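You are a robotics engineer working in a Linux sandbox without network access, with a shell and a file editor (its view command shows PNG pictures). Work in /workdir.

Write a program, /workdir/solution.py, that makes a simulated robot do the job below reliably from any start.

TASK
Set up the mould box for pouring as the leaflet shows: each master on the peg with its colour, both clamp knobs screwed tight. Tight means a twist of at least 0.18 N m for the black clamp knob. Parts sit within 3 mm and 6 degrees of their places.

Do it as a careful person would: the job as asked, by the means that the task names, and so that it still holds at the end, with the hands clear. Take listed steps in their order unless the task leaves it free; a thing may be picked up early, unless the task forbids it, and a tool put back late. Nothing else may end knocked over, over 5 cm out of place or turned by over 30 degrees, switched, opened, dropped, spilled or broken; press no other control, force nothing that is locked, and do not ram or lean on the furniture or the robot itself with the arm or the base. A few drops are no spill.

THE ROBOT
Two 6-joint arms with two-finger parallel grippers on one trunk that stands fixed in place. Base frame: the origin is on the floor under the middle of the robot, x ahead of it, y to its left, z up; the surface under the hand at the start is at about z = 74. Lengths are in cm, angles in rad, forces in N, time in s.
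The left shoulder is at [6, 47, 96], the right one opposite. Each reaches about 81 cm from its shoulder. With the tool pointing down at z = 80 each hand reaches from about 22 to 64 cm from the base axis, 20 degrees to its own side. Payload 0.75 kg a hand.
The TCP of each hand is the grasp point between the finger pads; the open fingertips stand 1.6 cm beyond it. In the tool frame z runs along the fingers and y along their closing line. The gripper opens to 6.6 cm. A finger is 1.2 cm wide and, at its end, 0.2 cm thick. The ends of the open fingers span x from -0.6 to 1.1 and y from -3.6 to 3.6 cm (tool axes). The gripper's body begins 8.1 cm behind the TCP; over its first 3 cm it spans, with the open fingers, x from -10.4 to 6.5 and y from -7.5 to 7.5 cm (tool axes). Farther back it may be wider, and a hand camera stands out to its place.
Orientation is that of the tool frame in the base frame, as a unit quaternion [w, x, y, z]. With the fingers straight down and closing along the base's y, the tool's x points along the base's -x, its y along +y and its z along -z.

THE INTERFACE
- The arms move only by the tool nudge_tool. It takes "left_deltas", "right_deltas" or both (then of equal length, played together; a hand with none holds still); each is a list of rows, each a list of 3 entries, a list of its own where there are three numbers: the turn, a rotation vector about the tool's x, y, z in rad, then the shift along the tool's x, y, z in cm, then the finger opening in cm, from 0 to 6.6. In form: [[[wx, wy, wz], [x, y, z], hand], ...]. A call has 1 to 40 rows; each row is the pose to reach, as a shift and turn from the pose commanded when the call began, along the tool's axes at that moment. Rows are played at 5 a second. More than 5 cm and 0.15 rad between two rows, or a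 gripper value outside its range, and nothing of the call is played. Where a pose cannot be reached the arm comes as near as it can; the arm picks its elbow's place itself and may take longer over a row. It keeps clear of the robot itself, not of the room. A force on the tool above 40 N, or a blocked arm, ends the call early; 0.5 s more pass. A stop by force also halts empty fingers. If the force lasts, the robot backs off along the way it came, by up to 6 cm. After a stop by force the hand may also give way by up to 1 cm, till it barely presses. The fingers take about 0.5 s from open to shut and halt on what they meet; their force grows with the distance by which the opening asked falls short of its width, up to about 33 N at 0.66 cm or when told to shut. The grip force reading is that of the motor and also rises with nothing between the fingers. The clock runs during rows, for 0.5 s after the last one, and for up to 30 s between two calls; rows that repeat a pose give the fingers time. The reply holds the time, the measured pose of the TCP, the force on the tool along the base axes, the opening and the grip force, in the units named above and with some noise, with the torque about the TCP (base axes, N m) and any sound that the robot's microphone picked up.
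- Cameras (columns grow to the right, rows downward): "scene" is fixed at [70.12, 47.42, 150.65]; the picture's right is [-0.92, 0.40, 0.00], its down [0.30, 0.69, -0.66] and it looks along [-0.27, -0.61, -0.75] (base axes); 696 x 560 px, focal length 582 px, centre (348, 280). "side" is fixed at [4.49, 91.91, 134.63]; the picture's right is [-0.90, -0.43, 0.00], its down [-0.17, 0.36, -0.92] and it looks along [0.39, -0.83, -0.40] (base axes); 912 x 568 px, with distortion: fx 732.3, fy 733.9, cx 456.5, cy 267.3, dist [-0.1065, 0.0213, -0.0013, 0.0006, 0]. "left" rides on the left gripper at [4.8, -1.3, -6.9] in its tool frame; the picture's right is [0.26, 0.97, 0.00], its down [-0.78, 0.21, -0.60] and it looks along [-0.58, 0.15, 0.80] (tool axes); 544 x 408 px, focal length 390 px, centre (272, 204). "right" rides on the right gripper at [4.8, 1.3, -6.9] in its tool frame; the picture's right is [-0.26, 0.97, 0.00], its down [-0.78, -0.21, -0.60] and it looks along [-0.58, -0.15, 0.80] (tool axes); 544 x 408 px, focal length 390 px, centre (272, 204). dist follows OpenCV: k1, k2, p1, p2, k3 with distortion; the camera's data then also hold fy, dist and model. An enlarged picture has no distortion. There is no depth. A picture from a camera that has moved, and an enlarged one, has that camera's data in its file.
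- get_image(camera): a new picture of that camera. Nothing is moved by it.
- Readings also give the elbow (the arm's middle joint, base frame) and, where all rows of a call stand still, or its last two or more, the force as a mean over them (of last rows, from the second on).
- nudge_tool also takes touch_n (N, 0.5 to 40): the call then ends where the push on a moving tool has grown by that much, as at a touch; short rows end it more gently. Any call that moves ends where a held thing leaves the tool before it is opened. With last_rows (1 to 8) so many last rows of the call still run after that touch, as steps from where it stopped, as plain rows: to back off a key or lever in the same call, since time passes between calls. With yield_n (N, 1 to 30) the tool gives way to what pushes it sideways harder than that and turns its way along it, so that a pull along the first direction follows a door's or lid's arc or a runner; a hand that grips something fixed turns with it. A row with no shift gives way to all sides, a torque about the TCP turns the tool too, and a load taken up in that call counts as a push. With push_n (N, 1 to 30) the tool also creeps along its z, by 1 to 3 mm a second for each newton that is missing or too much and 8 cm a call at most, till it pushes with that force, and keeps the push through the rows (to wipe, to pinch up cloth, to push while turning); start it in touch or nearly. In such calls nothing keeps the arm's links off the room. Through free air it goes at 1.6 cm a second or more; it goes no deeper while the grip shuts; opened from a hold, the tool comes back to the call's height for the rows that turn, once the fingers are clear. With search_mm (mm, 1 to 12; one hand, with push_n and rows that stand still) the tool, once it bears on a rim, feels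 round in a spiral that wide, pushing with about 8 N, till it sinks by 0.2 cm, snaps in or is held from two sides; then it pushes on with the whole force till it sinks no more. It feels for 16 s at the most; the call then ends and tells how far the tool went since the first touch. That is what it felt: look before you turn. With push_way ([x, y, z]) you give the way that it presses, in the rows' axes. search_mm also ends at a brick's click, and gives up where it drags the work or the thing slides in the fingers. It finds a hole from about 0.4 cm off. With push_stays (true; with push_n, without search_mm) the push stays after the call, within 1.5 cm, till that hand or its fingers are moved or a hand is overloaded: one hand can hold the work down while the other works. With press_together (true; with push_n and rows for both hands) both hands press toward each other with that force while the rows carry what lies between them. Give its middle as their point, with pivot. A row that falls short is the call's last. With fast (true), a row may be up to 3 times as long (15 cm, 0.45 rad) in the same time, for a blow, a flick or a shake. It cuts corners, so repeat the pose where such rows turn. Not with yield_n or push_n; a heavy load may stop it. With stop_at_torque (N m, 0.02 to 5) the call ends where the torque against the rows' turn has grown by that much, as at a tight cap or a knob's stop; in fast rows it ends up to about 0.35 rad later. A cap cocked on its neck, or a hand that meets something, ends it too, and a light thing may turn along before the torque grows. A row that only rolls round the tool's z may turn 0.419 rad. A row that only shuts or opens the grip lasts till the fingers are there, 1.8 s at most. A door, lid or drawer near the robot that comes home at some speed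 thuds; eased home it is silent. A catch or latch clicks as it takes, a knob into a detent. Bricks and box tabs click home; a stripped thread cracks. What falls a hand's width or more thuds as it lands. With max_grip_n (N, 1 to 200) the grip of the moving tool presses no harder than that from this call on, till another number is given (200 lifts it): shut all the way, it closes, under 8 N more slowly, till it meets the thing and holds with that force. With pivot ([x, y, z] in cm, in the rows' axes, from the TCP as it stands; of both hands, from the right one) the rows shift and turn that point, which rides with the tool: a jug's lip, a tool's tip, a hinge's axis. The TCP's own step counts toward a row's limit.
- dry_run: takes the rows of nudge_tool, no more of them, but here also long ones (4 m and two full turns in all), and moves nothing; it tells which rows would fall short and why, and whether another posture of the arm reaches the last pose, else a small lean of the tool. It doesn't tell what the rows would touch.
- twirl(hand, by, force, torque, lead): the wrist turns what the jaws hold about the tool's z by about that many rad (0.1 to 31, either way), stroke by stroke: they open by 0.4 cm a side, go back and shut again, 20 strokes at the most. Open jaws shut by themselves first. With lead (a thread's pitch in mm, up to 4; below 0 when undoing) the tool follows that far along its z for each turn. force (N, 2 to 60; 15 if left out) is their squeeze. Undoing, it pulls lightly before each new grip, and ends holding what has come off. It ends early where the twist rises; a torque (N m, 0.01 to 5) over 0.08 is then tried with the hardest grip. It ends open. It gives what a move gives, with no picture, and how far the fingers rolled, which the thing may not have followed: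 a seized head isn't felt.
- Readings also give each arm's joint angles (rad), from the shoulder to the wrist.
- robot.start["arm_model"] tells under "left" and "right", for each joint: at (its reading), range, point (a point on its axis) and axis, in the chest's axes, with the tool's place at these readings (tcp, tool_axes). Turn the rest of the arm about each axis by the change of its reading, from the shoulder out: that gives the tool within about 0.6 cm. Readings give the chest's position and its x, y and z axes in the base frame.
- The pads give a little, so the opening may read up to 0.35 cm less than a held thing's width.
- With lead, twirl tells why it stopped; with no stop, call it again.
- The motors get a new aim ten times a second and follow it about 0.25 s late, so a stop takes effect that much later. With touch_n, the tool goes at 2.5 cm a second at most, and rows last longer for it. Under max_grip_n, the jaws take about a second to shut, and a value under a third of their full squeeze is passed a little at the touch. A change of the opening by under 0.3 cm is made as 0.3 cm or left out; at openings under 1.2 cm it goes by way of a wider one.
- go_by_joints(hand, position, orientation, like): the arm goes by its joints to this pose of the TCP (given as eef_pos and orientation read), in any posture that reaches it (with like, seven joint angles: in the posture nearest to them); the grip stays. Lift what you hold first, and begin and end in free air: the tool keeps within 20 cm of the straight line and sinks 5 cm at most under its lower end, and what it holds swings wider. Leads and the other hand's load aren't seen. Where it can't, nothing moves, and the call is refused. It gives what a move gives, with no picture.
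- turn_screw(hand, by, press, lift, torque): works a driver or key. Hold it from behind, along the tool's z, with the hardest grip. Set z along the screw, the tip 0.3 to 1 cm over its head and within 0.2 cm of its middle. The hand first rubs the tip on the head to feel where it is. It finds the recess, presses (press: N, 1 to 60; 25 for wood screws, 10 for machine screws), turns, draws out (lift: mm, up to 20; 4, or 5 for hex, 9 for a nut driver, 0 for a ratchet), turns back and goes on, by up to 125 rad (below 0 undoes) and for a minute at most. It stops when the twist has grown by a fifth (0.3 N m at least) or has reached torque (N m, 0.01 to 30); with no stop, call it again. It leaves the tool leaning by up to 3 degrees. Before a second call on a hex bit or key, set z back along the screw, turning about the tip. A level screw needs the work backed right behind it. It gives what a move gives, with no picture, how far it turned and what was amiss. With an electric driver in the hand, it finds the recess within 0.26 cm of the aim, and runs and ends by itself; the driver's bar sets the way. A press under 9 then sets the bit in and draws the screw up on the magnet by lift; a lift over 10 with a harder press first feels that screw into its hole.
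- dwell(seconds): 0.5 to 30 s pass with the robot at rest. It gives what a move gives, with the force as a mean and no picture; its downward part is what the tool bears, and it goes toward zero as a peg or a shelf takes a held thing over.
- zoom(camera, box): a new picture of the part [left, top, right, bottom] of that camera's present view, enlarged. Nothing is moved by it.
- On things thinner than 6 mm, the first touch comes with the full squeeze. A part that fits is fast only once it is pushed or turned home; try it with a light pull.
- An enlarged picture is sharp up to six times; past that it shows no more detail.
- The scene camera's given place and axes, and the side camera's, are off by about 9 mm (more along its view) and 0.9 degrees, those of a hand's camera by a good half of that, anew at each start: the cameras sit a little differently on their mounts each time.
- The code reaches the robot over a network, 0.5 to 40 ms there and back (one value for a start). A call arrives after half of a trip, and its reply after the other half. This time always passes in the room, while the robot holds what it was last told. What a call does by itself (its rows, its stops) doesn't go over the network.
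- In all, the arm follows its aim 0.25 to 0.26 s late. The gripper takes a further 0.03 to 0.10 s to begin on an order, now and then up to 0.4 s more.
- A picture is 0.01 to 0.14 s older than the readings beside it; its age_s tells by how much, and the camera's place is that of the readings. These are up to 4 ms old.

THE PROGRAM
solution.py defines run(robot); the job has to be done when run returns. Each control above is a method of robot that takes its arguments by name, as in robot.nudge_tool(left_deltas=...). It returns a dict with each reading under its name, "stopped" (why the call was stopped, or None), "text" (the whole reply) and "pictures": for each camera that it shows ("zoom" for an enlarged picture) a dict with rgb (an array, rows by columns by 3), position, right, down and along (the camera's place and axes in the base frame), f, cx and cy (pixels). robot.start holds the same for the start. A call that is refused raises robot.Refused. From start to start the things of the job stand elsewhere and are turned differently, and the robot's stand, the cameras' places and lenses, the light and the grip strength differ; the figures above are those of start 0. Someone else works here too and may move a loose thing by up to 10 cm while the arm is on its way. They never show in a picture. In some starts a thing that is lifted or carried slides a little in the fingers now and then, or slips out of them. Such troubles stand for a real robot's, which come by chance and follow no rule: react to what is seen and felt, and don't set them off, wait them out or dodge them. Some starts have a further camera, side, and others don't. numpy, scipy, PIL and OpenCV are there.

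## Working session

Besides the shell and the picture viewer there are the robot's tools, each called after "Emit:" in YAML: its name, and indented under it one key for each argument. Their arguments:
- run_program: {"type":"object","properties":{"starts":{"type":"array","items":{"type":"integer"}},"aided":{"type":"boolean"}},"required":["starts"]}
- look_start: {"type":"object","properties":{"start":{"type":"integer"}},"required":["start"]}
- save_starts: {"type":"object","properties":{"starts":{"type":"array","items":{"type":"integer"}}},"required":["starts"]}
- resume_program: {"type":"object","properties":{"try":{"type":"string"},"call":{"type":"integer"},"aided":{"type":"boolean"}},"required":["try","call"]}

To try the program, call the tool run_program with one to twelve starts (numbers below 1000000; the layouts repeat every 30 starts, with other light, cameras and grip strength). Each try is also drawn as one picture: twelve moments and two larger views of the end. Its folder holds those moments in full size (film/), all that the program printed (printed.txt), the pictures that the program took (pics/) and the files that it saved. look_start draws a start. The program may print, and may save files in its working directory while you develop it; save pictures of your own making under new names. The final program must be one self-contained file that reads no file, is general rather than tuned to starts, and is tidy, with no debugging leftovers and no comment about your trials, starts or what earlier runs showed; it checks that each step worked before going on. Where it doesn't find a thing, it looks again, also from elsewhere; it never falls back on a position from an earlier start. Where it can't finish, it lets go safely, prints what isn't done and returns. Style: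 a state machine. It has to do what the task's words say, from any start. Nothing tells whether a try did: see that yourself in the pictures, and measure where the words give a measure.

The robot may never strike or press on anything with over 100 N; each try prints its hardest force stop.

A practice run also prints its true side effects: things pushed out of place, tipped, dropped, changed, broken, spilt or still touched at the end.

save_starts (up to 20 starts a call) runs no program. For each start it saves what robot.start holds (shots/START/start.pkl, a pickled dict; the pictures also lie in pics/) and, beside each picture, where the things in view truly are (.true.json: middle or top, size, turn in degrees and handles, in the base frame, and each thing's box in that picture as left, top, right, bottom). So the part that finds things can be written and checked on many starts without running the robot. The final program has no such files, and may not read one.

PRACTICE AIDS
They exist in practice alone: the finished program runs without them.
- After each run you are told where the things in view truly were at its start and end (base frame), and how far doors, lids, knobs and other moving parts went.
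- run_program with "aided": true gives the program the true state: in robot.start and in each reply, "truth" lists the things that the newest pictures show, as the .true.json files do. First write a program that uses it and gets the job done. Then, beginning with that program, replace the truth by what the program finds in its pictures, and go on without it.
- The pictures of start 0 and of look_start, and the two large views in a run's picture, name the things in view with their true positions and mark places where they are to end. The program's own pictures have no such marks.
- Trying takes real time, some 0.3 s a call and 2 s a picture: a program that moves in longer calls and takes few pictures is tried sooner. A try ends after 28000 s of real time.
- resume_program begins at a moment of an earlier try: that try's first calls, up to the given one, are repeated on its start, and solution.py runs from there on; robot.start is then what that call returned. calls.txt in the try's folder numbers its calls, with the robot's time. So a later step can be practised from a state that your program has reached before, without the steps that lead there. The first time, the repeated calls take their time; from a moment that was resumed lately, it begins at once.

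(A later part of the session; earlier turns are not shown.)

```bash
cd /workdir; ls dev | head -100; wc -l dev/p*.py dev/d_debug.py solution.py; cat dev/mk.sh 2>/dev/null || cat mk.sh; cat dev/g5.py | head -60; cat dev/g9.py
```

```text
basefits.pkl
bf2.pkl
common.py
d_debug.py
dl.py
dn.py
e1.py
ed.py
f1.py
f10.py
f11.py
f12.py
f13.py
f14.py
f2.py
f3.py
f4.py
f5.py
f6.py
f7.py
f8.py
f9.py
g1.py
g2.py
g3.py
g4.py
g5.py
g6.py
g7.py
g8.py
g9.py
h1.py
h2.py
h3.py
h4.py
k1.py
k2.py
lf.pkl
lint.py
m1.py
m2.py
m3.py
m4.py
meas0.py
mk.sh
mont.py
old
p0_head.py
p1_solid.py
p2_fingers.py
p2_shapes.py
p3_vision.py
p4_arm.py
p4_chain.py
p5_grasp.py
p5b_find.py
p6_job.py
p7_states.py
plot.py
shapes2.pkl
shapes2.py
shapes_par.py
st.py
t1.py
t10.py
t11.py
t12.py
t13.py
t14.py
t15.py
t16.py
t2.py
t3.py
t4.py
t5.py
t6.py
t7.py
t8.py
t9.py
tc.py
    93 dev/p0_head.py
    81 dev/p1_solid.py
    16 dev/p2_fingers.py
    78 dev/p2_shapes.py
   261 dev/p3_vision.py
   335 dev/p4_arm.py
    36 dev/p4_chain.py
    81 dev/p5_grasp.py
    59 dev/p5b_find.py
   334 dev/p6_job.py
   412 dev/p7_states.py
    13 dev/plot.py
    62 dev/d_debug.py
  1796 solution.py
  3657 total
#!/bin/bash
# mk.sh [RUN CALL [STATE]] ; EXTRA=file
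cd /workdir/dev; cat p0_head.py p1_solid.py p2_shapes.py p3_vision.py p4_arm.py p5_grasp.py p5b_find.py p6_job.py p7_states.py d_debug.py $EXTRA > ../solution.py
if [ -n "$1" ]; then echo "RESUME = '$(ls /workdir/runs/$1*/s$(printf %04d $2).pkl)', ${3:-None}" >> ../solution.py; fi
python3 -m py_compile ../solution.py
exec(open('/workdir/dev/dn.py').read())
import json
class Fake: pass
def setup(n,B=None):
    r=Fake(); r.start=ld(f'/workdir/shots/{n}/start.pkl'); J=Job(r); J.base=flat(29.5,0,PLATE,-.2) if B is None else B
    seen={}
    for f in glob.glob(f'/workdir/shots/{n}/pics/*.true.json'):
        d=json.load(open(f)); d=d if isinstance(d,list) else d['things']
        for t in d: seen[t['name'],tuple(t['centre'])]=t
    J.loose=[Thing(k,flat(*t['centre'][:2],t['foot_top_z'][0],t['yaw']*DEG)) for t in seen.values() for k in KINDS if all(w in t['name'] for w in k.split())]
    return J
if __name__=='__main__':
  for n in map(int,sys.argv[1:]):
    J=setup(n); print('start',n,J.within_reach())
    for k,(kind,seat) in enumerate(STEPS):
        c=[t for t in J.loose if t.kind==kind]
        if not c: J.done.add(k); continue
        J.step=k; J.thing=min(c,key=lambda t:t.T[0,3]); t0=time.time(); p=J.plan(J.thing)
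        if p is None: print(kind,'NONE',J.thing.T[:3,3])
        else:
            arm,g,l=p; s=min(J.seats(arm,kind,g),key=lambda s:s[0]); T=J.base@s[1]@g
            print(f'{kind:13s}',J.thing.T[:2,3],arm.side[0],'tip',apply(g,TIP),'way',(J.thing.T@l)[:3,2],'cam',(J.thing.T@l)[:2,0],'st %.1f'%arm.chain.stretch(J.thing.T@l),'| rise',s[2],'way',T[:2,2],'cam',T[:2,0],'%.1fs'%(time.time()-t0))
        J.loose.remove(J.thing); J.done.add(k)
exec(open('/workdir/dev/g5.py').read().split("if __name__")[0])
def note(*a): pass
for n in map(int,sys.argv[1:]):
    J=setup(n); t=[t for f in glob.glob(f'/workdir/shots/{n}/pics/*.true.json') for d in [json.load(open(f))] for t in (d if isinstance(d,list) else d['things']) if 'base' in t['name']][0]
    J.base=flat(*t['centre'][:2],PLATE,t['yaw']*DEG); print('start',n,pr(J.base)[[0,1,5]],end=' '); L=J.loose; J.loose=[]
    def drags():
      for _ in range(5):
        if J.misfit(J.base)<0: break
        t0=time.time(); a,g,w,way=J.plan_drag(); lever=apply(J.base@g,TIP)-J.base[:3,3]; J.base=shifted(J.base,way)
        print(a.side[0],'p%.0f lat%.1f'%(np.degrees(np.arccos(-g[2,2])),np.cross(lever,unit(way))[2]),J.base[:2,3].round(1),'%.1f'%J.misfit(J.base),end=' | ')
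    drags(); J.loose=L; print()
    for k,(kind,seat) in enumerate(STEPS):
        c=[t for t in J.loose if t.kind==kind]
        if k==8: drags()
        if not c: J.done.add(k); continue
        J.step=k; J.thing=min(c,key=lambda t:t.T[0,3]); p=J.plan(J.thing)
        if p is None and 'wall' in kind:
            print('PULL',end=' ')
            for t in J.loose:
                if 'wall' in t.kind: t.T=shifted(t.T,[-3,0,0])
            p=J.plan(J.thing)
        if p is None: print(kind,'NONE',J.thing.T[:2,3],end='; ')
        elif KINDS[kind].half:
            arm,g,l=p; s=min(J.seats(arm,kind,g),key=lambda s:s[0])
            print(kind[:2],'x%.1f p%.0f l%.0f st%.1f r%.1f'%(apply(g,TIP)[0],np.degrees(np.arccos(-g[2,2])),pr(l)[3],arm.chain.stretch(J.thing.T@l@g),s[2]),end='; ')
        J.loose.remove(J.thing); J.done.add(k)
    print()
```

```bash
cd /workdir; cat dev/p0_head.py dev/p1_solid.py dev/p2_shapes.py
```

```text
"""Sets up the mould box: masters, long walls, short walls, clamp cross, knobs, pouring cup.

Lengths are in cm, angles in rad, forces in N. Poses are 4 x 4 matrices in the robot's base frame.
"""
import collections
import contextlib
import copy
import functools
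import itertools

import cv2
import numpy as np
from scipy.optimize import least_squares
from scipy.spatial import ConvexHull
from scipy.spatial.transform import Rotation

DEG = np.pi / 180
UP = np.array([0.0, 0.0, 1.0])


# ---------------------------------------------------------------- poses

def turn(vector):
    return cv2.Rodrigues(np.asarray(vector, float))[0]


def rotvec(R):
    return Rotation.from_matrix(R).as_rotvec()


def pose(p=(0, 0, 0), R=None):
    T = np.eye(4)
    T[:3, 3] = p
    if R is not None:
        T[:3, :3] = R
    return T


def flat(x, y, z, yaw=0.0):
    return pose((x, y, z), turn(yaw * UP))


def inverse(T):
    return pose(-T[:3, :3].T @ T[:3, 3], T[:3, :3].T)


def apply(T, X):
    return np.asarray(X, float) @ T[:3, :3].T + T[:3, 3]


def shifted(T, d):
    return pose(T[:3, 3] + d, T[:3, :3])


def offset(A, B):
    """Shift and turn, in base axes, that take pose B to pose A."""
    return np.r_[A[:3, 3] - B[:3, 3], rotvec(A[:3, :3] @ B[:3, :3].T)]


def moved(T, d):
    return pose(T[:3, 3] + d[:3], turn(d[3:]) @ T[:3, :3])


def yaw_of(T):
    return np.arctan2(T[1, 0], T[0, 0])


def level(T, z):
    return flat(T[0, 3], T[1, 3], z, yaw_of(T))


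def pivoted(T, point, vector):
    """The pose, turned by a rotation vector about a point."""
    return pose(point, turn(vector)) @ shifted(T, -np.asarray(point))


def upright(T, point):
    """The pose, set upright about a point of its own if it leans only a little."""
    return pivoted(T, apply(T, point), np.cross(T[:3, 2], UP)) if T[2, 2] > np.cos(10 * DEG) else T


def wrap(angle, period=2 * np.pi):
    return (angle + period / 2) % period - period / 2


def norm(v):
    return float(np.linalg.norm(v))


def unit(v):
    return np.asarray(v, float) / (np.linalg.norm(v, axis=-1, keepdims=True) + 1e-12)


# ---------------------------------------------------------------- shapes

# Each material is told from its surroundings by one of two mixes of log R, G, B that rise by about 1 on it.
# Where two materials meet, the one listed first gives the contrast.
CONTRAST = {
    'red': [(1.2, -1.2, 0.0)],
    'blue': [(-1.6, 0.0, 1.6)],
    'green': [(-1.6, 3.2, -1.6)],
    'orange': [(1.1, -0.3, -0.8)],
    'yellow': [(0.0, 1.3, -1.3)],
    'black': [(-0.5, -0.5, -0.5)],
    'finger': [(-0.4, -0.4, -0.4)],
    'grey': [(-1.4, -0.6, 0.2), (-5.5, 0.0, 5.5)],
    'plate': [(-3.2, 0.0, 3.2)],
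    'steel': [(0.0, 0.0, 0.0)],
}
MATERIALS = list(CONTRAST)
MIX = np.array([(mixes[0], mixes[-1]) for mixes in CONTRAST.values()], np.float32).transpose(0, 2, 1)
NOTHING = len(MATERIALS)


class Solid:
    """A convex piece of one material. Its outline counts with the given weight."""

    def __init__(self, material, points, weight=1.0):
        self.material = MATERIALS.index(material)
        self.weight = weight
        self.points = np.asarray(points, float)
        hull = ConvexHull(self.points)
        faces = hull.equations
        i, j = np.nonzero(np.arange(len(faces))[:, None] < hull.neighbors)
        k = hull.neighbors[i, j]
        sharp = (faces[i, :3] * faces[k, :3]).sum(1) < 1 - 1e-8
        i, j, k = i[sharp], j[sharp], k[sharp]
        self.ends = self.points[hull.simplices[i, (j + 1) % 3]], self.points[hull.simplices[i, (j + 2) % 3]]
        self.sides = faces[i], faces[k]
        self.planes = np.unique(faces.round(5), axis=0)
        self.low, self.high = self.points.min(0), self.points.max(0)

    def moved(self, T, weight):
        return Solid(MATERIALS[self.material], apply(T, self.points), self.weight * weight)

    def height(self, points):
        """How far all these points lie outside one and the same face."""
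        return (points @ self.planes[:, :3].T + self.planes[:, 3]).min(0).max()

    def distance(self, origin, rays):
        """How far along each ray the solid begins; infinite where the ray misses it."""
        height = self.planes[:, :3] @ origin + self.planes[:, 3]
        slope = rays @ self.planes[:, :3].T
        t = -height / np.where(np.abs(slope) < 1e-12, 1e-12, slope)
        enter = np.where(slope < 0, t, 0).max(1)
        leave = np.where(slope >= 0, t, np.inf).min(1)
        return np.where(enter < leave, enter, np.inf)


def clearance(bodies, others):
    """A lower bound of the distance between two lists of (solids, pose); below zero where they may overlap."""
    least = 3.0
    for solids, A in bodies:
        for obstacles, B in others:
            T = inverse(B) @ A
            for a in solids:
                points = apply(T, a.points)
                low, high = points.min(0), points.max(0)
                for b in obstacles:
                    gap = max((low - b.high).max(), (b.low - high).max())
                    if gap < least:
                        least = min(least, max(gap, b.height(points), a.height(apply(inverse(T), b.points))))
    return least


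def block(material, xs, ys, zs, weight=1.0):
    return Solid(material, [(x, y, z) for x in xs for y in ys for z in zs], weight)


def lathe(material, profile, x=0.0, y=0.0, weight=1.0, facets=32):
    angles = np.arange(facets) * 2 * np.pi / facets
    return Solid(material, [(x + r * np.cos(a), y + r * np.sin(a), z) for r, z in profile for a in angles], weight)


def turned(material, profile, **options):
    """A body of revolution that need not be convex, as a stack of frustums."""
    return [lathe(material, pair, **options) for pair in zip(profile, profile[1:])]


@functools.lru_cache(maxsize=None)
def finger_solids(opening):
    """Both fingers in the tool frame."""
    tip = np.array([(-0.065, 0, 1.6), (0.925, 0, 1.6), (-0.065, 0.177, 1.6), (0.925, 0.177, 1.6)])
    foot = np.array([(-2.3, 0.62, -4.5), (2.62, 0.62, -4.5), (-2.01, 2.5, -4.5), (2.1, 2.904, -4.5)])
    waist = 0.85 * tip + 0.15 * foot
    root = [(x, y, z) for x, z in ((-1.8, -3.3), (2.1, -3.3), (-2.7, -6.5), (3.1, -4.6), (3.1, -6.5)) for y in (0.85, 2.9)]
    return [Solid('finger', [(x, side * (y + opening / 2), z) for x, y, z in points], weight)
            for side in (-1, 1) for points, weight in (([*tip, *waist], 1.0), ([*waist, *foot], 1.0), (root, 0.0))]


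HAND_BODY = [block('finger', (-3.2, 6.0), (-7.5, 7.5), (-15, -8.1)), block('finger', (-10.6, -3.2), (-2.6, 2.6), (-15, -8.1)),
             block('finger', (3.8, 6.5), (-2.4, 2.4), (-9, -6.2))]


def nominal_mount(side):
    """The hand camera's pose in the tool frame, as built."""
    s = 1 if side == 'left' else -1
    axes = np.array([[0.2563 * s, -0.7757, -0.5767], [0.9666, 0.2057 * s, 0.1529 * s], [0, -0.5966, 0.8025]])
    return pose((4.8, -1.29 * s, -6.95), Rotation.from_matrix(axes).as_matrix())


# The base's frame: origin in the middle of the plate's top, x from the grey peg to the yellow one.
TABLE, TRAY, PLATE = 74.0, 74.4, 75.4
PEG_X, PEG_TOP, POST_TOP, WALL_TOP = 3.42, 0.92, 4.44, 5.2
ROD_X, ROD_TOP, CROSS_TOP = 8.45, 7.4, 6.0
LONG_SLOT, SHORT_SLOT = 3.83, 6.045


def base_solids():
    solids = [block('plate', (-10.32, 10.32), (-6.6, 6.6), (-0.02, 0), 0.3),
              lathe('red', [(1.44, 0), (1.44, 0.05)]), lathe('yellow', [(1.44, 0), (1.44, 0.05)], PEG_X),
              lathe('grey', [(1.44, 0), (1.44, 0.05)], -PEG_X, weight=0)]
    post = [((4.975, 5.726), (2.762, 3.504)), ((4.975, 6.82), (4.156, 4.604)),
            ((6.364, 6.82), (2.762, 4.604)), ((5.567, 6.82), (3.35, 4.604))]
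    for sx in (-1, 1):
        for sy in (-1, 1):
            solids += [block('black', np.multiply(xs, sx), np.multiply(ys, sy), (0, POST_TOP)) for xs, ys in post]
        solids += [lathe('steel', [(0.5, 0), (0.5, WALL_TOP)], sx * ROD_X, weight=0, facets=12),
                   lathe('steel', [(0.3, WALL_TOP), (0.3, ROD_TOP)], sx * ROD_X, weight=0, facets=12)]
    return solids + [lathe('steel', [(0.4, 0), (0.4, PEG_TOP)], x, weight=0, facets=12) for x in (-PEG_X, 0, PEG_X)]


def knob_solids():
    """A brass hub under a grip that is round below and has six lobes on top."""
    rings = [(0.6, 1.366, 1.415), (1.525, 1.278, 1.46), (1.6, 1.214, 1.396)]
    lobe = [(-0.4, 0.06), (-0.22, 0.61), (-0.08, 1), (0.08, 1), (0.22, 0.61), (0.4, 0.06)]
    solids = [lathe('black', [(valley, z) for z, valley, _ in rings])]
    for k in range(3):
        points = [(valley + share * (tip - valley), a + n * np.pi / 3, z)
                  for z, valley, tip in rings for n in (k, k + 3) for a, share in lobe]
        solids.append(Solid('black', [(r * np.cos(a), r * np.sin(a), z) for r, a, z in points]))
    return solids + [lathe('steel', [(0.68, 0), (0.68, 0.6)], weight=0, facets=12)]


# A part's frame: origin in the middle of its underside, z up, x along its length.
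SHAPES = {
    'base': base_solids(),
    'grey master': turned('grey', [(1.16, 0), (1.186, 0.7), (1.113, 1.4), (0.894, 2.0), (0.623, 2.5), (0.443, 2.775),
                                   (0.596, 2.975), (0.596, 3.5)]),
    'red master': [lathe('red', [(1.145, 0), (1.137, 0.9), (1.079, 1.5), (0.928, 2.1), (0.75, 2.6), (0.537, 3.0),
                                 (0.348, 3.3), (0.08, 3.58)])],
    'yellow master': [lathe('yellow', [(0.91, 0), (0.91, 0.55)]),
                      lathe('yellow', [(0.91, 0.5), (1.121, 0.751), (1.121, 2.59), (0.988, 3.0), (0.72, 3.3), (0.3, 3.5)])],
    'long wall': [block('blue', (-5.45, 5.45), (-0.25, 0.25), (0, WALL_TOP))],
    'short wall': [block('blue', (-3.24, 3.24), (-0.25, 0.25), (0, WALL_TOP))],
    'cross': [block('green', (-9.72, 9.72), (-1.4, 1.4), (0, 0.78)), block('green', (-1.09, 1.09), (-4.41, 4.41), (0, 0.78))],
    'knob': knob_solids(),
    'cup': [lathe('orange', [(0.75, 0), (0.75, 1.17)]), lathe('orange', [(1.34, 1.17), (1.34, 1.49)]),
            lathe('orange', [(1.34, 1.49), (2.097, 2.645), (2.097, 3.6)])],
}
```

```bash
cd /workdir; cat dev/p3_vision.py
```

```text
# ---------------------------------------------------------------- pictures

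WIDE = (20, 10, 5, 3, 3)


class View:
    """A picture with its camera's pose, and the bodies that ride in front of that camera."""

    def __init__(self, picture, T, fixed):
        self.rgb = np.asarray(picture['rgb'], np.float32)
        self.size = np.array(self.rgb.shape[1::-1])
        self.f = float(picture['f'])
        self.centre = np.array([picture['cx'], picture['cy']]) - 0.5
        self.T, self.fixed = T, fixed

    def project(self, X):
        """Pixels and depths of points."""
        P = (np.atleast_2d(X) - self.T[:3, 3]) @ self.T[:3, :3]
        return self.centre + self.f * P[:, :2] / np.maximum(P[:, 2:], 1e-3), P[:, 2]

    def rays(self, pixels):
        d = (np.atleast_2d(pixels) - self.centre) / self.f
        return np.c_[d, np.ones(len(d))] @ self.T[:3, :3].T

    def on_level(self, pixels, z):
        rays = self.rays(pixels)
        return self.T[:3, 3] + rays * ((z - self.T[2, 3]) / rays[:, 2:])

    def holds(self, pixels, margin=0):
        return ((pixels >= margin) & (pixels <= self.size - 1 - margin)).all(-1)

    def cast(self, pixels, bodies):
        """Depth and material of the nearest solid at these pixels."""
        rays = self.rays(pixels)
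        depth = np.full(len(rays), np.inf)
        material = np.full(len(rays), NOTHING)
        for solids, T in bodies:
            origin, local = apply(inverse(T), self.T[:3, 3]), rays @ T[:3, :3]
            for solid in solids:
                corners, z = self.project(apply(T, solid.points))
                near = np.nonzero(((pixels >= corners.min(0)) & (pixels <= corners.max(0))).all(1) | (z.min() < 0.1))[0]
                if len(near):
                    t = solid.distance(origin, local[near])
                    first = t < depth[near]
                    depth[near[first]], material[near[first]] = t[first], solid.material
        return depth, material

    def hidden(self):
        """Mask of the pixels that the hands cover."""
        coarse = np.mgrid[0:self.size[1]:4, 0:self.size[0]:4][::-1].transpose(1, 2, 0)
        covered = self.cast(coarse.reshape(-1, 2) + 1.5, self.fixed)[1].reshape(coarse.shape[:2]) != NOTHING
        return cv2.resize(cv2.dilate(covered.astype(np.uint8), np.ones((3, 3))), tuple(self.size)) > 0

    def logs(self):
        """The smoothed picture in log R, G, B, undefined behind the hands."""
        return np.where(self.hidden[..., None], np.float32('nan'), np.log(cv2.GaussianBlur(self.rgb, (0, 0), 1.2) + 12))

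    def coloured(self, material):
        """Mask of the pixels that have a material's colour."""
        red, yellow = self.logs[..., 0] - self.logs[..., 1], self.logs[..., 1] - self.logs[..., 2]
        if material in ('grey', 'black'):
            light = np.nan_to_num(self.logs.mean(2))
            dark = cv2.morphologyEx(light, cv2.MORPH_CLOSE, np.ones((int(self.f / 6),) * 2)) - light
            return (np.abs(red) < 0.16) & (np.abs(yellow) < 0.2) & (dark > 0.25)
        return {'red': (red > 0.5) & (yellow < 0.42), 'orange': (red > 0.4) & (yellow > 0.42),
                'yellow': (red < 0.35) & (yellow > 0.5), 'green': (red < -0.2) & (yellow > 0.08),
                'blue': (red < -0.12) & (yellow < -0.12)}[material]

    def sample(self, pixels):
        pixels = pixels.astype(np.float32)
        return cv2.remap(self.rgb, pixels[..., 0], pixels[..., 1], cv2.INTER_LINEAR, borderMode=cv2.BORDER_REPLICATE)


class Outline:
    """Points on the visible outline of a body in one view, each with the contrast expected across it."""

    def __init__(self, view, solids, T, others=(), spacing=4.0, margin=4):
        self.view = view
        eye = apply(inverse(T), view.T[:3, 3])
        rows = [np.zeros((0, 11))]
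        for solid in solids:
            if solid.weight > 0:
                rows.append(self.rim(solid, T, eye, spacing))
        rows = np.vstack(rows)
        X = apply(T, rows[:, :3])
        pixel, depth = view.project(X)
        along = unit(view.project(X + 0.01 * rows[:, 3:6] @ T[:3, :3].T)[0] - pixel)
        normal = along[:, ::-1] * [1, -1]
        outward = view.project(X + 0.01 * rows[:, 6:9] @ T[:3, :3].T)[0] - pixel
        normal *= np.sign((normal * outward).sum(1))[:, None]
        keep = view.holds(pixel, margin) & (depth > 1)
        rows, pixel, normal, depth = rows[keep], pixel[keep], normal[keep], depth[keep]
        scene = [(solids, T), *others, *view.fixed]
        probes = np.vstack([pixel - 0.3 * normal, pixel - 2.5 * normal, pixel + 0.7 * normal, pixel + 3 * normal])
        far, seen = (a.reshape(4, -1) for a in view.cast(probes, scene))
        own = rows[:, 9].astype(int)
        keep = (seen[0] == own) & (seen[1] == own) & (seen[2] != own) & (seen[3] == seen[2]) & (far[2] > depth - 0.25)
        keep &= seen[2] != MATERIALS.index('finger')
        keep &= (seen[2] != MATERIALS.index('steel')) | (own < MATERIALS.index('black'))
        self.points, self.weight = rows[keep, :3], rows[keep, 10]
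        self.pixel, self.normal = pixel[keep], normal[keep]
        own, beyond = own[keep], seen[2][keep]
        self.mix = np.where((own < beyond)[:, None, None], MIX[own], -MIX[np.minimum(beyond, NOTHING - 1)])

    def rim(self, solid, T, eye, spacing):
        """Evenly spread points of a solid's silhouette: place, tangent, outward way, material, weight."""
        first, second = solid.sides
        edge = (first[:, :3] @ eye + first[:, 3] > 0) != (second[:, :3] @ eye + second[:, 3] > 0)
        a, b = solid.ends[0][edge], solid.ends[1][edge]
        ends = [self.view.project(apply(T, e))[0] for e in (a, b)]
        length = np.minimum(np.linalg.norm(ends[0] - ends[1], axis=1), 1500) + 1e-6
        total = np.cumsum(length)
        at = np.arange(spacing / 2, length.sum(), spacing)
        i = np.searchsorted(total, at)
        share = ((total[i] - at) / length[i])[:, None]
        outward = unit(first[edge, :3] + second[edge, :3])
        return np.c_[a[i] * share + b[i] * (1 - share), unit(b - a)[i], outward[i],
                     np.full(len(i), solid.material), np.full(len(i), solid.weight)]

    def search(self, reach):
        """Finds, across the outline, the edges in the picture that have the expected contrast."""
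        steps = np.arange(-reach - 4, reach + 5)
        line = self.pixel[:, None] + steps[None, :, None] * self.normal[:, None]
        side = (self.normal[:, ::-1] * [1, -1])[:, None]
        colour = sum(self.view.sample(line + k * side) for k in (-1, 0, 1)) / 3
        smooth = (colour[:, :-2] + 2 * colour[:, 1:-1] + colour[:, 2:]) / 4
        slope = np.linalg.norm(smooth[:, 2:] - smooth[:, :-2], axis=2)
        slope /= 2 + 0.12 * np.minimum(smooth[:, 1:-1].mean(2), 100)
        tone = np.log(colour + 12) @ self.mix
        drop = (tone[:, 1:-7] + tone[:, 2:-6] - tone[:, 6:-2] - tone[:, 7:-1]).max(2) / 2
        before, here, after = slope[:, 1:-3], slope[:, 2:-2], slope[:, 3:-1]
        peak = (here > before) & (here >= after) & self.view.holds(line[:, 4:-4], 2)
        self.strength = np.clip((drop - 0.15) / 0.6, 0, 1) * np.minimum(here, 1) * peak
        self.edges = steps[4:-4] + 0.5 * (before - after) / np.minimum(before - 2 * here + after, -1e-6) * peak

    def follow(self, T):
        """For the body at T: how far each point has moved outward, and the slope of that by the pose."""
        X = apply(T, self.points)
        pixel, depth = self.view.project(X)
        aside = (self.normal * (pixel - self.view.centre)).sum(1)
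        slope = (np.c_[self.view.f * self.normal, -aside] / depth[:, None]) @ self.view.T[:3, :3].T
        return ((pixel - self.pixel) * self.normal).sum(1), np.c_[slope, np.cross(X - T[:3, 3], slope)]

    def match(self, T, scale):
        """For the body at T: the gap to the likeliest edge, how much it counts, and its slope by the pose."""
        shift, slope = self.follow(T)
        gaps = self.edges - shift[:, None]
        merit = self.strength / (1 + (gaps / scale) ** 2) ** 2
        best = np.arange(len(gaps)), merit.argmax(1)
        return gaps[best], merit[best], slope


class Fit:
    """Pose of a body that best explains its outline in a view, given a guess and that guess's spread."""

    def __init__(self, view, solids, guess, spread, others=(), reaches=WIDE, start=None):
        prior = np.diag(1 / np.square(spread)) if np.ndim(spread) == 1 else np.linalg.inv(spread)
        self.view, self.T = view, guess if start is None else start
        self.information, self.support, self.count = prior, 0.0, 0
        for reach in reaches:
            outline = Outline(view, solids, self.T, others)
            if not len(outline.points):
                return
            outline.search(reach)
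            for scale in np.geomspace(reach * 0.8, max(reach / 4, 1.2), 7):
                gap, merit, slope = outline.match(self.T, scale)
                weighted = slope.T * merit * outline.weight / scale ** 2
                self.information = weighted @ slope + prior
                self.T = moved(self.T, np.linalg.solve(self.information, weighted @ gap - prior @ offset(self.T, guess)))
        self.points, self.hits = outline.points, (np.abs(gap) < 1.5) & (merit > 0.08)
        self.count, self.support = len(gap), float(self.hits @ outline.weight / outline.weight.sum())


def best_of(fits):
    return max(fits, key=lambda fit: fit.support, default=None)


def discount(view, T, information):
    """The factor by which a view's information on a pose shrinks because the view may be a little off as a whole."""
    ray = T[:3, 3] - view.T[:3, 3]
    noise = np.diag(np.square([0.03, 0.03, 0.03, 0.005, 0.005, 0.005]))
    noise[:3, :3] += 0.015 ** 2 * np.outer(ray, ray)
    return np.linalg.inv(np.eye(6) + information @ noise)


def fuse(fits, guess, spread):
    """The pose that agrees best with fits in several views, all made from this guess and spread."""
    prior = np.linalg.inv(spread)
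    information, pull = prior.copy(), np.zeros(6)
    for fit in fits:
        factor = discount(fit.view, fit.T, fit.information - prior)
        information += factor @ (fit.information - prior)
        pull += factor @ fit.information @ offset(fit.T, guess)
    return moved(guess, np.linalg.solve(information, pull))


def promise(view, solids, T, others):
    """The information on a body's pose that a view can be expected to give."""
    slope = Outline(view, solids, T, others).follow(T)[1] / 4
    return discount(view, T, slope.T @ slope) @ slope.T @ slope


def sweep(view, solids, guess, radius, yaws=(0.0,), count=3, least=-1.0):
    """The best few poses on a level grid round the guess, by the contrast along the outline."""
    bare = copy.copy(view)
    bare.fixed = []
    pixel_size = max(view.project(guess[:3, 3])[1][0], 5) / view.f
    step = max(4 * pixel_size, radius / 25)
    gap = step / pixel_size
    axis = np.arange(-int(radius / step) - 1, int(radius / step) + 2) * step
    grid = np.array([(x, y, 0) for x in axis for y in axis if np.hypot(x, y) <= radius + step])
    found = []
    for yaw in yaws:
        T = moved(guess, np.array([0, 0, 0, 0, 0, yaw]))
        outline = Outline(bare, solids, T, margin=-2000)
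        pick = np.arange(0, len(outline.points), len(outline.points) // 150 + 1)
        if len(pick) < 8:
            continue
        X = apply(T, outline.points[pick])[None] + grid[:, None]
        pixels = view.project(X.reshape(-1, 3))[0].reshape(len(grid), -1, 2)
        inner, outer = (cv2.remap(view.logs, (pixels + k * outline.normal[pick]).astype(np.float32), None, cv2.INTER_NEAREST,
                                  borderValue=(np.nan,) * 3) for k in (-gap, gap))
        drop = np.clip(np.einsum('gpc,pcm->gpm', inner - outer, outline.mix[pick]).max(2) / 0.7, -0.5, 1)
        score = np.nan_to_num(drop, nan=0.15) @ outline.weight[pick] / outline.weight[pick].sum()
        found += [(score[i], yaw, grid[i], shifted(T, grid[i])) for i in np.argsort(-score)[:60]]
    best = []
    for entry in sorted(found, key=lambda e: -e[0]):
        if len(best) < count and entry[0] > least and all(norm(entry[2] - b[2]) > 3 * step or abs(entry[1] - b[1]) > 0.3 for b in best):
            best.append(entry)
    return [entry[3] for entry in best]


def seeds(view, material, spacing, known):
    """Points over the table where the picture shows a material's colour that the known bodies don't explain."""
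    room = cv2.distanceTransform(view.coloured(material).astype(np.uint8), cv2.DIST_L2, 3)
    same = [MATERIALS.index(m) for m in (('grey', 'black', 'steel', 'finger') if material in ('grey', 'black') else (material,))]
    while room.max() > 1.9:
        pixel = np.array(np.unravel_index(room.argmax(), room.shape)[::-1], float)
        point = view.on_level(pixel, TABLE + 1.8)[0]
        distance = view.project(point)[1][0]
        scale = view.f / np.clip(distance, 10, 80)
        thick = room.max() > scale * (0.15 if spacing > 3 else 0.35)
        fresh = view.cast(pixel[None], known)[1][0] not in same
        cv2.circle(room, (int(pixel[0]), int(pixel[1])), int(scale * (spacing if fresh else 1)), 0, -1)
        if thick and fresh and 5 < distance < 70 and 18.5 < point[0] < 71 and abs(point[1]) < 70:
            yield point


def filling(view, solids, T, others):
    """Which share of a body is in plain view, and which share of that has the body's colour."""
    corners = view.project(apply(T, np.vstack([s.points for s in solids])))[0]
    pixels = np.stack(np.meshgrid(*np.linspace(corners.min(0), corners.max(0), 24).T), -1).reshape(-1, 2)
    depth = view.cast(pixels, [(solids, T)])[0]
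    plain = np.isfinite(depth) & view.holds(pixels) & (view.cast(pixels, [*others, *view.fixed])[0] > depth)
    x, y = pixels[plain].round().astype(int).T
    coloured = view.coloured(MATERIALS[solids[0].material])[y, x]
    return plain.sum() / np.isfinite(depth).sum(), coloured.sum() / max(len(x), 1)
```

```bash
cd /workdir; cat dev/p4_arm.py dev/p5_grasp.py
```

```text
# ---------------------------------------------------------------- arms

class Chain:
    """Kinematics of one arm's six joints."""

    MOVING = [0, 1, 3, 4, 5, 6]
    HAND, SPAN = 20.0, 59.4

    def __init__(self, model, chest):
        self.rest = np.array(model['at'])[self.MOVING]
        self.low, self.high = np.array(model['range'])[self.MOVING].T
        self.points = apply(chest, np.array(model['point'])[self.MOVING])
        self.axes = unit(np.array(model['axis'])[self.MOVING]) @ chest[:3, :3].T
        self.tool = chest @ pose(model['tcp'], Rotation.from_matrix(np.array(model['tool_axes']).T).as_matrix())
        self.shoulder = self.points[1]
        self.sense = np.sign(self.axes[5] @ self.tool[:3, 2])

    def forward(self, q):
        """The tool's pose and its Jacobian."""
        T, points, axes = np.eye(4), [], []
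        for point, axis, angle in zip(self.points, self.axes, q - self.rest):
            points.append(apply(T, point))
            axes.append(T[:3, :3] @ axis)
            R = turn(axis * angle)
            T = T @ pose(point - R @ point, R)
        T = T @ self.tool
        return T, np.c_[np.cross(axes, T[:3, 3] - points), axes].T

    def near(self, T, q):
        """Joint angles for a pose, by Newton's method from q."""
        for _ in range(20):
            X, J = self.forward(q)
            step = np.linalg.solve(J, offset(T, X))
            q = q + step * min(1, 0.5 / (np.abs(step).max() + 1e-12))
            if np.abs(step).max() < 1e-5:
                break
        return q

    def stretch(self, T):
        """Distance from the shoulder to the wrist."""
        return norm(T[:3, 3] - self.HAND * T[:3, 2] - self.shoulder)

    def strain(self, T):
        """A cost that grows as the arm nears its full stretch."""
        return max(self.stretch(T) - 56, 0) ** 2 / 6

    def solve(self, T):
        """Joint angles for a pose with the elbow up and the wrist bent down, or None if it is out of reach."""
        if not 24 < self.stretch(T) < self.SPAN:
            return None
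        way = T[:3, 3] - self.HAND * T[:3, 2] - self.shoulder
        home = self.points[4] - self.shoulder
        waist = wrap(np.arctan2(way[1], way[0]) - np.arctan2(home[1], home[0])) * np.sign(self.axes[0, 2])
        q = np.array([self.rest[0] + waist, 0.6, 1.2, 0.0, 1.3, 0.0])
        X, J = self.forward(q)
        roll = J[3:, 5]
        q[5] = np.arctan2(np.cross(X[:3, 1], T[:3, 1]) @ roll, X[:3, 1] @ T[:3, 1])
        q = self.near(T, q)
        q[5] = wrap(q[5])
        fits = np.abs(offset(T, self.forward(q)[0])).max() < 1e-3 and q[4] > 0.25 and abs(q[3]) < 1.4
        return q if fits and (q > self.low + 0.05).all() and (q < self.high - 0.05).all() else None


class Setback(Exception):
    """A move or a look that did not go as planned."""


class Arm:
    """Moves one arm, making up for the friction in its joints, and takes its pictures."""

    SLACK = np.array([0.16, 0.75, 0.36, 0.22, 0.3, 0.22]) * DEG

    def __init__(self, robot, side):
        self.robot, self.side, self.sign = robot, side, 1 if side == 'left' else -1
        chest = pose(robot.start['chest position'], np.array(robot.start['chest axes']).T)
        self.chain = Chain(robot.start['arm_model'][side], chest)
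        self.frame = self.focal = None
        self.mount = nominal_mount(side)
        self.zero = np.zeros(6)
        self.lag = np.zeros(6)
        self.skew = np.zeros(3)
        self.opening = 6.6
        self.read(robot.start)

    def read(self, reply):
        w, x, y, z = reply[self.side + '_orientation']
        T = pose(reply[self.side + '_eef_pos'], Rotation.from_quat([x, y, z, w]).as_matrix())
        self.q = self.chain.near(T, np.array(reply[self.side + '_joint angles'])[Chain.MOVING])
        self.width = reply[self.side + '_gripper_width']
        self.stopped = reply.get('stopped')
        self.blocked = 'as far as the arm can' in reply.get('text', '')
        self.reply = reply

    @property
    def T(self):
        """Where the tool truly is."""
        return self.chain.forward(self.q + self.zero)[0]

    def joints(self, T):
        q = self.chain.solve(T)
        if q is None:
            raise Setback('a pose is out of reach')
        return q - self.zero

    def within(self, T):
        """The pose, drawn toward the shoulder as far as needed to be in reach."""
        for _ in range(60):
            if self.chain.stretch(T) < Chain.SPAN - 0.05:
                break
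            T = shifted(T, 0.3 * unit((self.chain.shoulder - T[:3, 3]) * [1, 1, 0]))
        return T

    def aimed(self, point, T, distance):
        """The tool, turned like T, where its camera sees a point that far off between the open fingers."""
        eye = self.mount[:3, 3]
        return shifted(T, point - apply(T, eye + distance * unit([-4.8, -eye[1], 9.5])))

    def play(self, aims, opening=None, pressing=False, **options):
        """Commands these joint angles, one row each. lag is how far the command leads the joints."""
        self.opening = self.opening if opening is None else float(np.clip(opening, 0, 6.6))
        aims = list(self.spaced([self.q + self.lag, *aims]))
        for first in range(0, len(aims), 40):
            part = aims[first:first + 40]
            origin = inverse(self.chain.forward(self.q + self.lag)[0])
            steps = [origin @ self.chain.forward(aim)[0] for aim in part]
            rows = [[rotvec(S[:3, :3]).tolist(), S[:3, 3].tolist(), self.opening] for S in steps]
            self.read(self.robot.nudge_tool(**{self.side + '_deltas': rows}, **options))
            self.lag = part[-1] - self.q
            if self.stopped:
                self.lag = np.zeros(6)
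                if 'torque' in self.stopped:
                    return
                raise Setback(self.stopped)
            if self.blocked or not pressing:
                self.lag = np.clip(self.lag, -1.2 * self.SLACK, 1.2 * self.SLACK)

    def spaced(self, aims):
        """All but the first of these joint angles, with more in between where a step is too long for a row."""
        for a, b in zip(aims, aims[1:]):
            d = offset(self.chain.forward(b)[0], self.chain.forward(a)[0])
            count = int(max(norm(d[:3]) / 4.6, norm(d[3:]) / 0.14)) + 1
            yield from np.linspace(a, b, count + 1)[1:]

    def follow(self, path, opening=None, **options):
        """Goes through these joint angles, each command leading by the joint's slack."""
        aims, last, lag = [], self.q, self.lag
        for q in path:
            way = np.clip((q - last) / (0.3 * self.SLACK), -1, 1)
            lag = np.clip(lag + np.abs(way) * (np.sign(way) * 0.9 * self.SLACK - lag), -self.SLACK, self.SLACK)
            aims.append(q + lag)
            last = q
        self.play(aims, opening, **options)

    def line(self, *poses, speed=3.0):
        """Joint angles along straight lines through these poses; speed is in cm a row."""
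        path, q, T = [], self.q + self.zero, self.T
        for goal in poses:
            if self.chain.stretch(goal) > Chain.SPAN + 0.7:
                raise Setback('a pose is out of reach')
            d = offset(goal, T)
            count = int(max(norm(d[:3]) / speed, norm(d[3:]) / (0.035 * speed))) + 1
            for k in range(1, count + 1):
                q = self.chain.near(moved(T, d * k / count), q)
                path.append(q - self.zero)
            T = goal
        return path

    def move(self, *poses, speed=3.0, opening=None, **options):
        self.follow(self.line(*poses, speed=speed), opening, **options)

    def swing(self, T, opening=None, speed=3.6):
        """Goes to a pose by the joints, starting and ending gently."""
        way = self.joints(T) - self.q
        poses = [self.chain.forward(self.q + way * s)[0] for s in np.linspace(0, 1, 13)]
        steps = np.array([offset(a, b) for a, b in zip(poses, poses[1:])])
        count = int(12 * max(np.linalg.norm(steps[:, :3], axis=1).max() / speed,
                             np.linalg.norm(steps[:, 3:], axis=1).max() / 0.125)) + 1
        pace = np.r_[0.5, np.ones(count), 0.6, 0.25] if count > 2 else np.ones(count)
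        self.follow([self.q + way * s for s in np.cumsum(pace) / pace.sum()], opening)
        if norm(offset(T, self.T)[:3]) > 3:
            raise Setback('the arm fell short')

    def settle(self, T, tolerance=0.12, tries=4):
        for _ in range(tries):
            d = offset(T, self.T)
            if norm(d[:3]) < tolerance and norm(d[3:]) < 0.7 * DEG:
                return
            self.move(T)

    def grip(self, opening, **options):
        self.play([self.q + self.lag], opening, pressing=True, **options)

    def drag(self, T):
        """Draws a gripped thing over the table to a pose of the tool, then slackens the pull."""
        aim = T
        for _ in range(3):
            self.move(aim, speed=1.2, pressing=True)
            short = offset(T, self.T) * [1, 1, 0, 0, 0, 1]
            note('dragged', po(self.T, T), self.reply[self.side + '_force'])  #D
            if norm(short[:2]) < 0.6 and abs(short[5]) < 0.08:
                break
            aim = moved(aim, 0.6 * np.clip(short, [-3, -3, 0, 0, 0, -0.2], [3, 3, 0, 0, 0, 0.2]))
        self.play([self.q + self.lag / 2, self.q])

    def trim(self, held, goal, play, half, tries=14):
        """Lines a held part up, so that lowering the shoulder alone takes it to its goal within the given play.

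        The turn about the upright counts by what it shifts at the distance half from the part's middle.
        """
        weight = np.zeros((4, 6))
        weight[:2, :3] = goal[:3, :2].T / np.array(play)[:, None]
        weight[2, 2], weight[3, 5] = 1000, half / play[1]
        for attempt in range(tries):
            X, J = self.chain.forward(self.q + self.zero)
            part = X @ held
            J[:3] += np.cross(J[3:].T, part[:3, 3] - X[:3, 3]).T
            J, error = weight @ J, weight @ offset(goal, part)
            left = error - J[:, 1] * error[2] / J[2, 1]
            if np.hypot(left[0], abs(left[1]) + abs(left[3])) < 0.6:
                break
            # The waist moves smoothly and the wrist in jerks, so the wrist is used only where needed.
            for joints in ([0, 1], [0, 1, 4], [0, 1, 5], [0, 1, 4, 5]):
                need = np.zeros(6)
                need[joints] = np.linalg.lstsq(J[:, joints], error, rcond=None)[0]
                left = error - J @ need
                if np.hypot(left[0], abs(left[1]) + abs(left[3])) < 0.45:
                    break
            need[1] = 0
            way = np.sign(need)
            lead = np.maximum(way * self.lag + np.minimum(np.abs(need), 0.12 * DEG), np.abs(need) + 0.7 * self.SLACK)
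            self.play([self.q + np.where(np.abs(need) > 0.015 * DEG, way * lead, 0.5 * self.lag)], pressing=True)
        note('trim', attempt, left)  #D

    def lower(self, depth, rows=3):
        """Lowers the tool by the shoulder alone; the other joints stay stuck."""
        lever = self.chain.forward(self.q)[1][2, 1]
        step = np.array([0, 1, 0, 0, 0, 0]) * (-depth / lever)
        lag = np.where(step != 0, np.sign(step) * self.SLACK, 0.3 * self.lag)
        self.play([self.q + lag + step * k / rows for k in range(1, rows + 1)], pressing=True)

    def roll(self, angle):
        """Turns the tool about its own axis; the other joints stay stuck."""
        count = int(abs(angle) / 0.41) + 1
        rows = [[[0, 0, angle * k / count], [0, 0, 0], self.opening] for k in range(1, count + 1)]
        aim = self.q + self.lag + np.array([0, 0, 0, 0, 0, self.chain.sense * angle])
        self.read(self.robot.nudge_tool(**{self.side + '_deltas': rows}))
        self.lag = np.zeros(6) if self.stopped or self.blocked else aim - self.q
        if self.stopped:
            raise Setback(self.stopped)

    @property
    def rolled(self):
        """How far the tool is turned clockwise from the middle of its range."""
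        return self.chain.sense * self.q[5]

    @property
    def twist(self):
        """The torque that resists a clockwise turn of the tool."""
        return -float(np.dot(self.reply[self.side + '_ft_torque'], self.chain.forward(self.q)[0][:3, 2]))

    @property
    def bearing(self):
        """The upward force on the tool."""
        return self.reply[self.side + '_force'][2]

    def look(self, point=None, zoom=1.0):
        """A picture of the hand's camera, enlarged round a point if one is given."""
        if point is None:
            picture = self.robot.get_image(camera=self.side)['pictures'][self.side]
        else:
            size = self.frame
            P = apply(inverse(self.T @ self.mount), point)
            middle = np.clip(size / 2 + self.focal * P[:2] / P[2], size / zoom / 2, size - size / zoom / 2)
            box = np.r_[middle - size / zoom / 2, middle + size / zoom / 2]
            picture = self.robot.zoom(camera=self.side, box=box.tolist())['pictures']['zoom']
        return View(picture, self.T @ self.mount, [(finger_solids(self.width), self.T)])

    def preview(self, T, opening):
        """What the camera would frame with the tool at T."""
        blank = dict(rgb=np.zeros((*self.frame[::-1], 3)), f=self.focal, cx=self.frame[0] / 2, cy=self.frame[1] / 2)
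        return View(blank, T @ self.mount, [(finger_solids(opening), T)])

    def find_mount(self):
        """Finds where the camera sits on the hand, from the outline of the open fingers."""
        view = self.look()
        self.frame, self.focal = view.size, view.f
        view.T, view.fixed = nominal_mount(self.side), []
        fingers = finger_solids(self.width)
        starts = [pose((x, y, z)) for x in (-0.6, 0, 0.6) for y in (-0.25, 0.25) for z in (-0.8, 0, 0.8)]
        fit = best_of(Fit(view, fingers, np.eye(4), [0.5, 0.5, 0.6, 0.006, 0.006, 0.006], (), (30, 14, 6, 3), T) for T in starts)
        self.mount = inverse(fit.T) @ view.T
        note('mount', self.side, offset(fit.T, np.eye(4)), fit.support)  #D
        return fit.support > 0.9


class Calibration:
    """Kalman filter for the zero errors of both arms' joints and the base's place (x, y, yaw)."""

    SLOTS = {'left': slice(0, 6), 'right': slice(6, 12)}

    def __init__(self, arms):
        self.arms = arms
        self.x, self.P = np.zeros(15), np.eye(15)
        for side, arm in arms.items():
            # The errors turn the hand by degrees but shift its fingertips by millimetres only.
            reach = arm.chain.forward(np.array([arm.chain.rest[0], 0.6, 1.2, 0.0, 1.3, 0.0]))[1][:3] / 0.6
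            spread = np.diag(1 / (np.array([2, 1, 1.5, 4, 3, 3]) * DEG) ** 2)
            self.P[self.SLOTS[side], self.SLOTS[side]] = np.linalg.inv(spread + reach.T @ reach)

    def forget_base(self):
        self.P[12:], self.P[:, 12:] = 0, 0
        self.P[12:, 12:] = np.eye(3)

    def learn(self, arm, fit):
        """Takes in a sight of the base from where the arm stands, and returns the base's pose."""
        seen = inverse(arm.T) @ fit.T
        if self.P[12, 12] > 0.9:
            self.x[12:] = *fit.T[:2, 3], yaw_of(fit.T)

        def miss(x):
            return offset(arm.chain.forward(arm.q + x[self.SLOTS[arm.side]])[0] @ seen, flat(x[12], x[13], PLATE, x[14]))

        r = miss(self.x)
        H = np.array([(miss(self.x + 1e-4 * e) - r) / 1e-4 for e in np.eye(15)]).T
        noise = 25 * np.linalg.inv(fit.information) + np.diag(np.r_[0.05, 0.05, 0.05, 0.002, 0.002, 0.002] ** 2)
        S = H @ self.P @ H.T + noise
        note('learn', arm.side, r * [1, 1, 1, 57, 57, 57], 'chi', r @ np.linalg.solve(S, r))  #D
        gain = self.P @ H.T @ np.linalg.inv(S)
        self.x -= gain @ r
        self.P -= gain @ H @ self.P
        for side, each in self.arms.items():
            each.zero = self.x[self.SLOTS[side]].copy()
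        return flat(self.x[12], self.x[13], PLATE, self.x[14])




# ---------------------------------------------------------------- parts and grasps

DOWN = pose(R=np.diag([-1.0, 1.0, -1.0]))
TIP = np.array([0.35, 0.0, 1.6])
ROUND = np.arange(24) * 15 * DEG

Kind = collections.namedtuple('Kind', 'width grip entry half play drop turns')
Kind.__doc__ = """width, grip: opening and squeeze of the fingers on the part; entry: its rise above the seat where it
meets its guide; half: how far from its middle the guides are; play: how far off it still enters, along and across; drop: how far it may slide home by itself;
turns: the turns about the upright that leave it the same."""

KINDS = {
    'grey master': Kind(2.35, 200, PEG_TOP, 0, (0.12, 0.12), 0, ROUND),
    'yellow master': Kind(2.25, 200, PEG_TOP, 0, (0.12, 0.12), 0, ROUND),
    'red master': Kind(2.28, 200, PEG_TOP, 0, (0.12, 0.12), 0, ROUND),
    'long wall': Kind(0.5, 200, POST_TOP, 5.3, (0.11, 0.075), 2.0, (0, np.pi)),
    'short wall': Kind(0.5, 200, POST_TOP, 3.1, (0.11, 0.075), 2.0, (0, np.pi)),
    'cross': Kind(5.0, 200, ROD_TOP - WALL_TOP, ROD_X, (0.09, 0.09), 0, (0, np.pi)),
    'knob': Kind(2.9, 200, ROD_TOP - CROSS_TOP, 0, (0.1, 0.1), 0, ROUND),
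    'cup': Kind(4.2, 10, 1.17, 0, (0.12, 0.12), 0, ROUND),
}

# The leaflet's steps: which part goes where in the base's frame.
STEPS = [
    ('grey master', flat(-PEG_X, 0, 0)), ('yellow master', flat(PEG_X, 0, 0)), ('red master', flat(0, 0, 0)),
    ('long wall', flat(0, LONG_SLOT, 0)), ('long wall', flat(0, -LONG_SLOT, 0)),
    ('short wall', flat(SHORT_SLOT, 0, 0, np.pi / 2)), ('short wall', flat(-SHORT_SLOT, 0, 0, np.pi / 2)),
    ('cross', flat(0, 0, WALL_TOP)),
    ('knob', flat(ROD_X, 0, CROSS_TOP)), ('knob', flat(-ROD_X, 0, CROSS_TOP)),
    ('cup', flat(0, 0, CROSS_TOP - 1.17)),
]
CROSS_STEP = 7


def tool(p=(0, 0, 0), yaw=0.0, pitch=0.0, roll=0.0, deeper=0.0):
    """The tool with its fingertips at p, or that much deeper along the fingers."""
    lean = pose(R=turn([roll, 0, 0]) @ turn([0, -pitch, 0]))
    return flat(*p, yaw) @ lean @ DOWN @ pose(deeper * UP - TIP)


def back(T, distance):
    return T @ pose(-distance * UP)


def fits_grip(kind, width):
    """Whether shut fingers that read this opening have such a part between them."""
    return width > 0.12 and abs(width + 0.1 - KINDS[kind].width) < 0.5


def gape(kind, leaning):
    """How wide to open the fingers for a part that is to be leaned so."""
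    return KINDS[kind].width + 1.6 + 8 * abs(leaning[1, 2])


def hand(T, opening):
    return finger_solids(round(min(opening, 6.6), 1)) + HAND_BODY, T


def lowest(bodies):
    return min((solid.points @ T[2, :3]).min() + T[2, 3] for solids, T in bodies for solid in solids)


@functools.lru_cache(maxsize=None)
def grasps(kind):
    """Ways to hold a part: (cost, the tool's pose in the part's frame)."""
    if 'master' in kind:
        height = 1.4 if 'yellow' in kind else 0.95
        return [(abs(pitch) / 10, tool((0, 0, height), yaw, pitch * DEG, deeper=0.35))
                for yaw in ROUND for pitch in (0, 12, -12, 25, -25)]
    if 'wall' in kind:
        return [(abs(pitch) / 12 + abs(x) / (2.5 if 'long' in kind else 1) + (2.2 - depth), tool((x, 0, WALL_TOP - depth), yaw, pitch * DEG))
                for yaw in (0, np.pi) for pitch in (0, 12, -12, 24, -24) for x in (0, 1.3, -1.3) for depth in (2.2, 1.5)]
    if kind == 'cross':
        # In two opposite inner corners, so that it hangs in balance.
        return [(abs(pitch) / 8, tool((0, 0, 0.78), yaw * DEG, pitch * DEG, deeper=1.05))
                for yaw in (41.4, -41.4, 138.6, -138.6) for pitch in (0, 6, -6, 12, -12, 18, -18, 25, -25)]
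    if kind == 'knob':
        return [(0, tool((0, 0, 0.35), yaw + np.pi / 2)) for yaw in ROUND[::4]]
    return [(abs(pitch) / 10, tool((0, 0, 3.0), yaw, pitch * DEG, deeper=0.7)) for yaw in ROUND for pitch in (0, 12, -12, 25, -25)]
```

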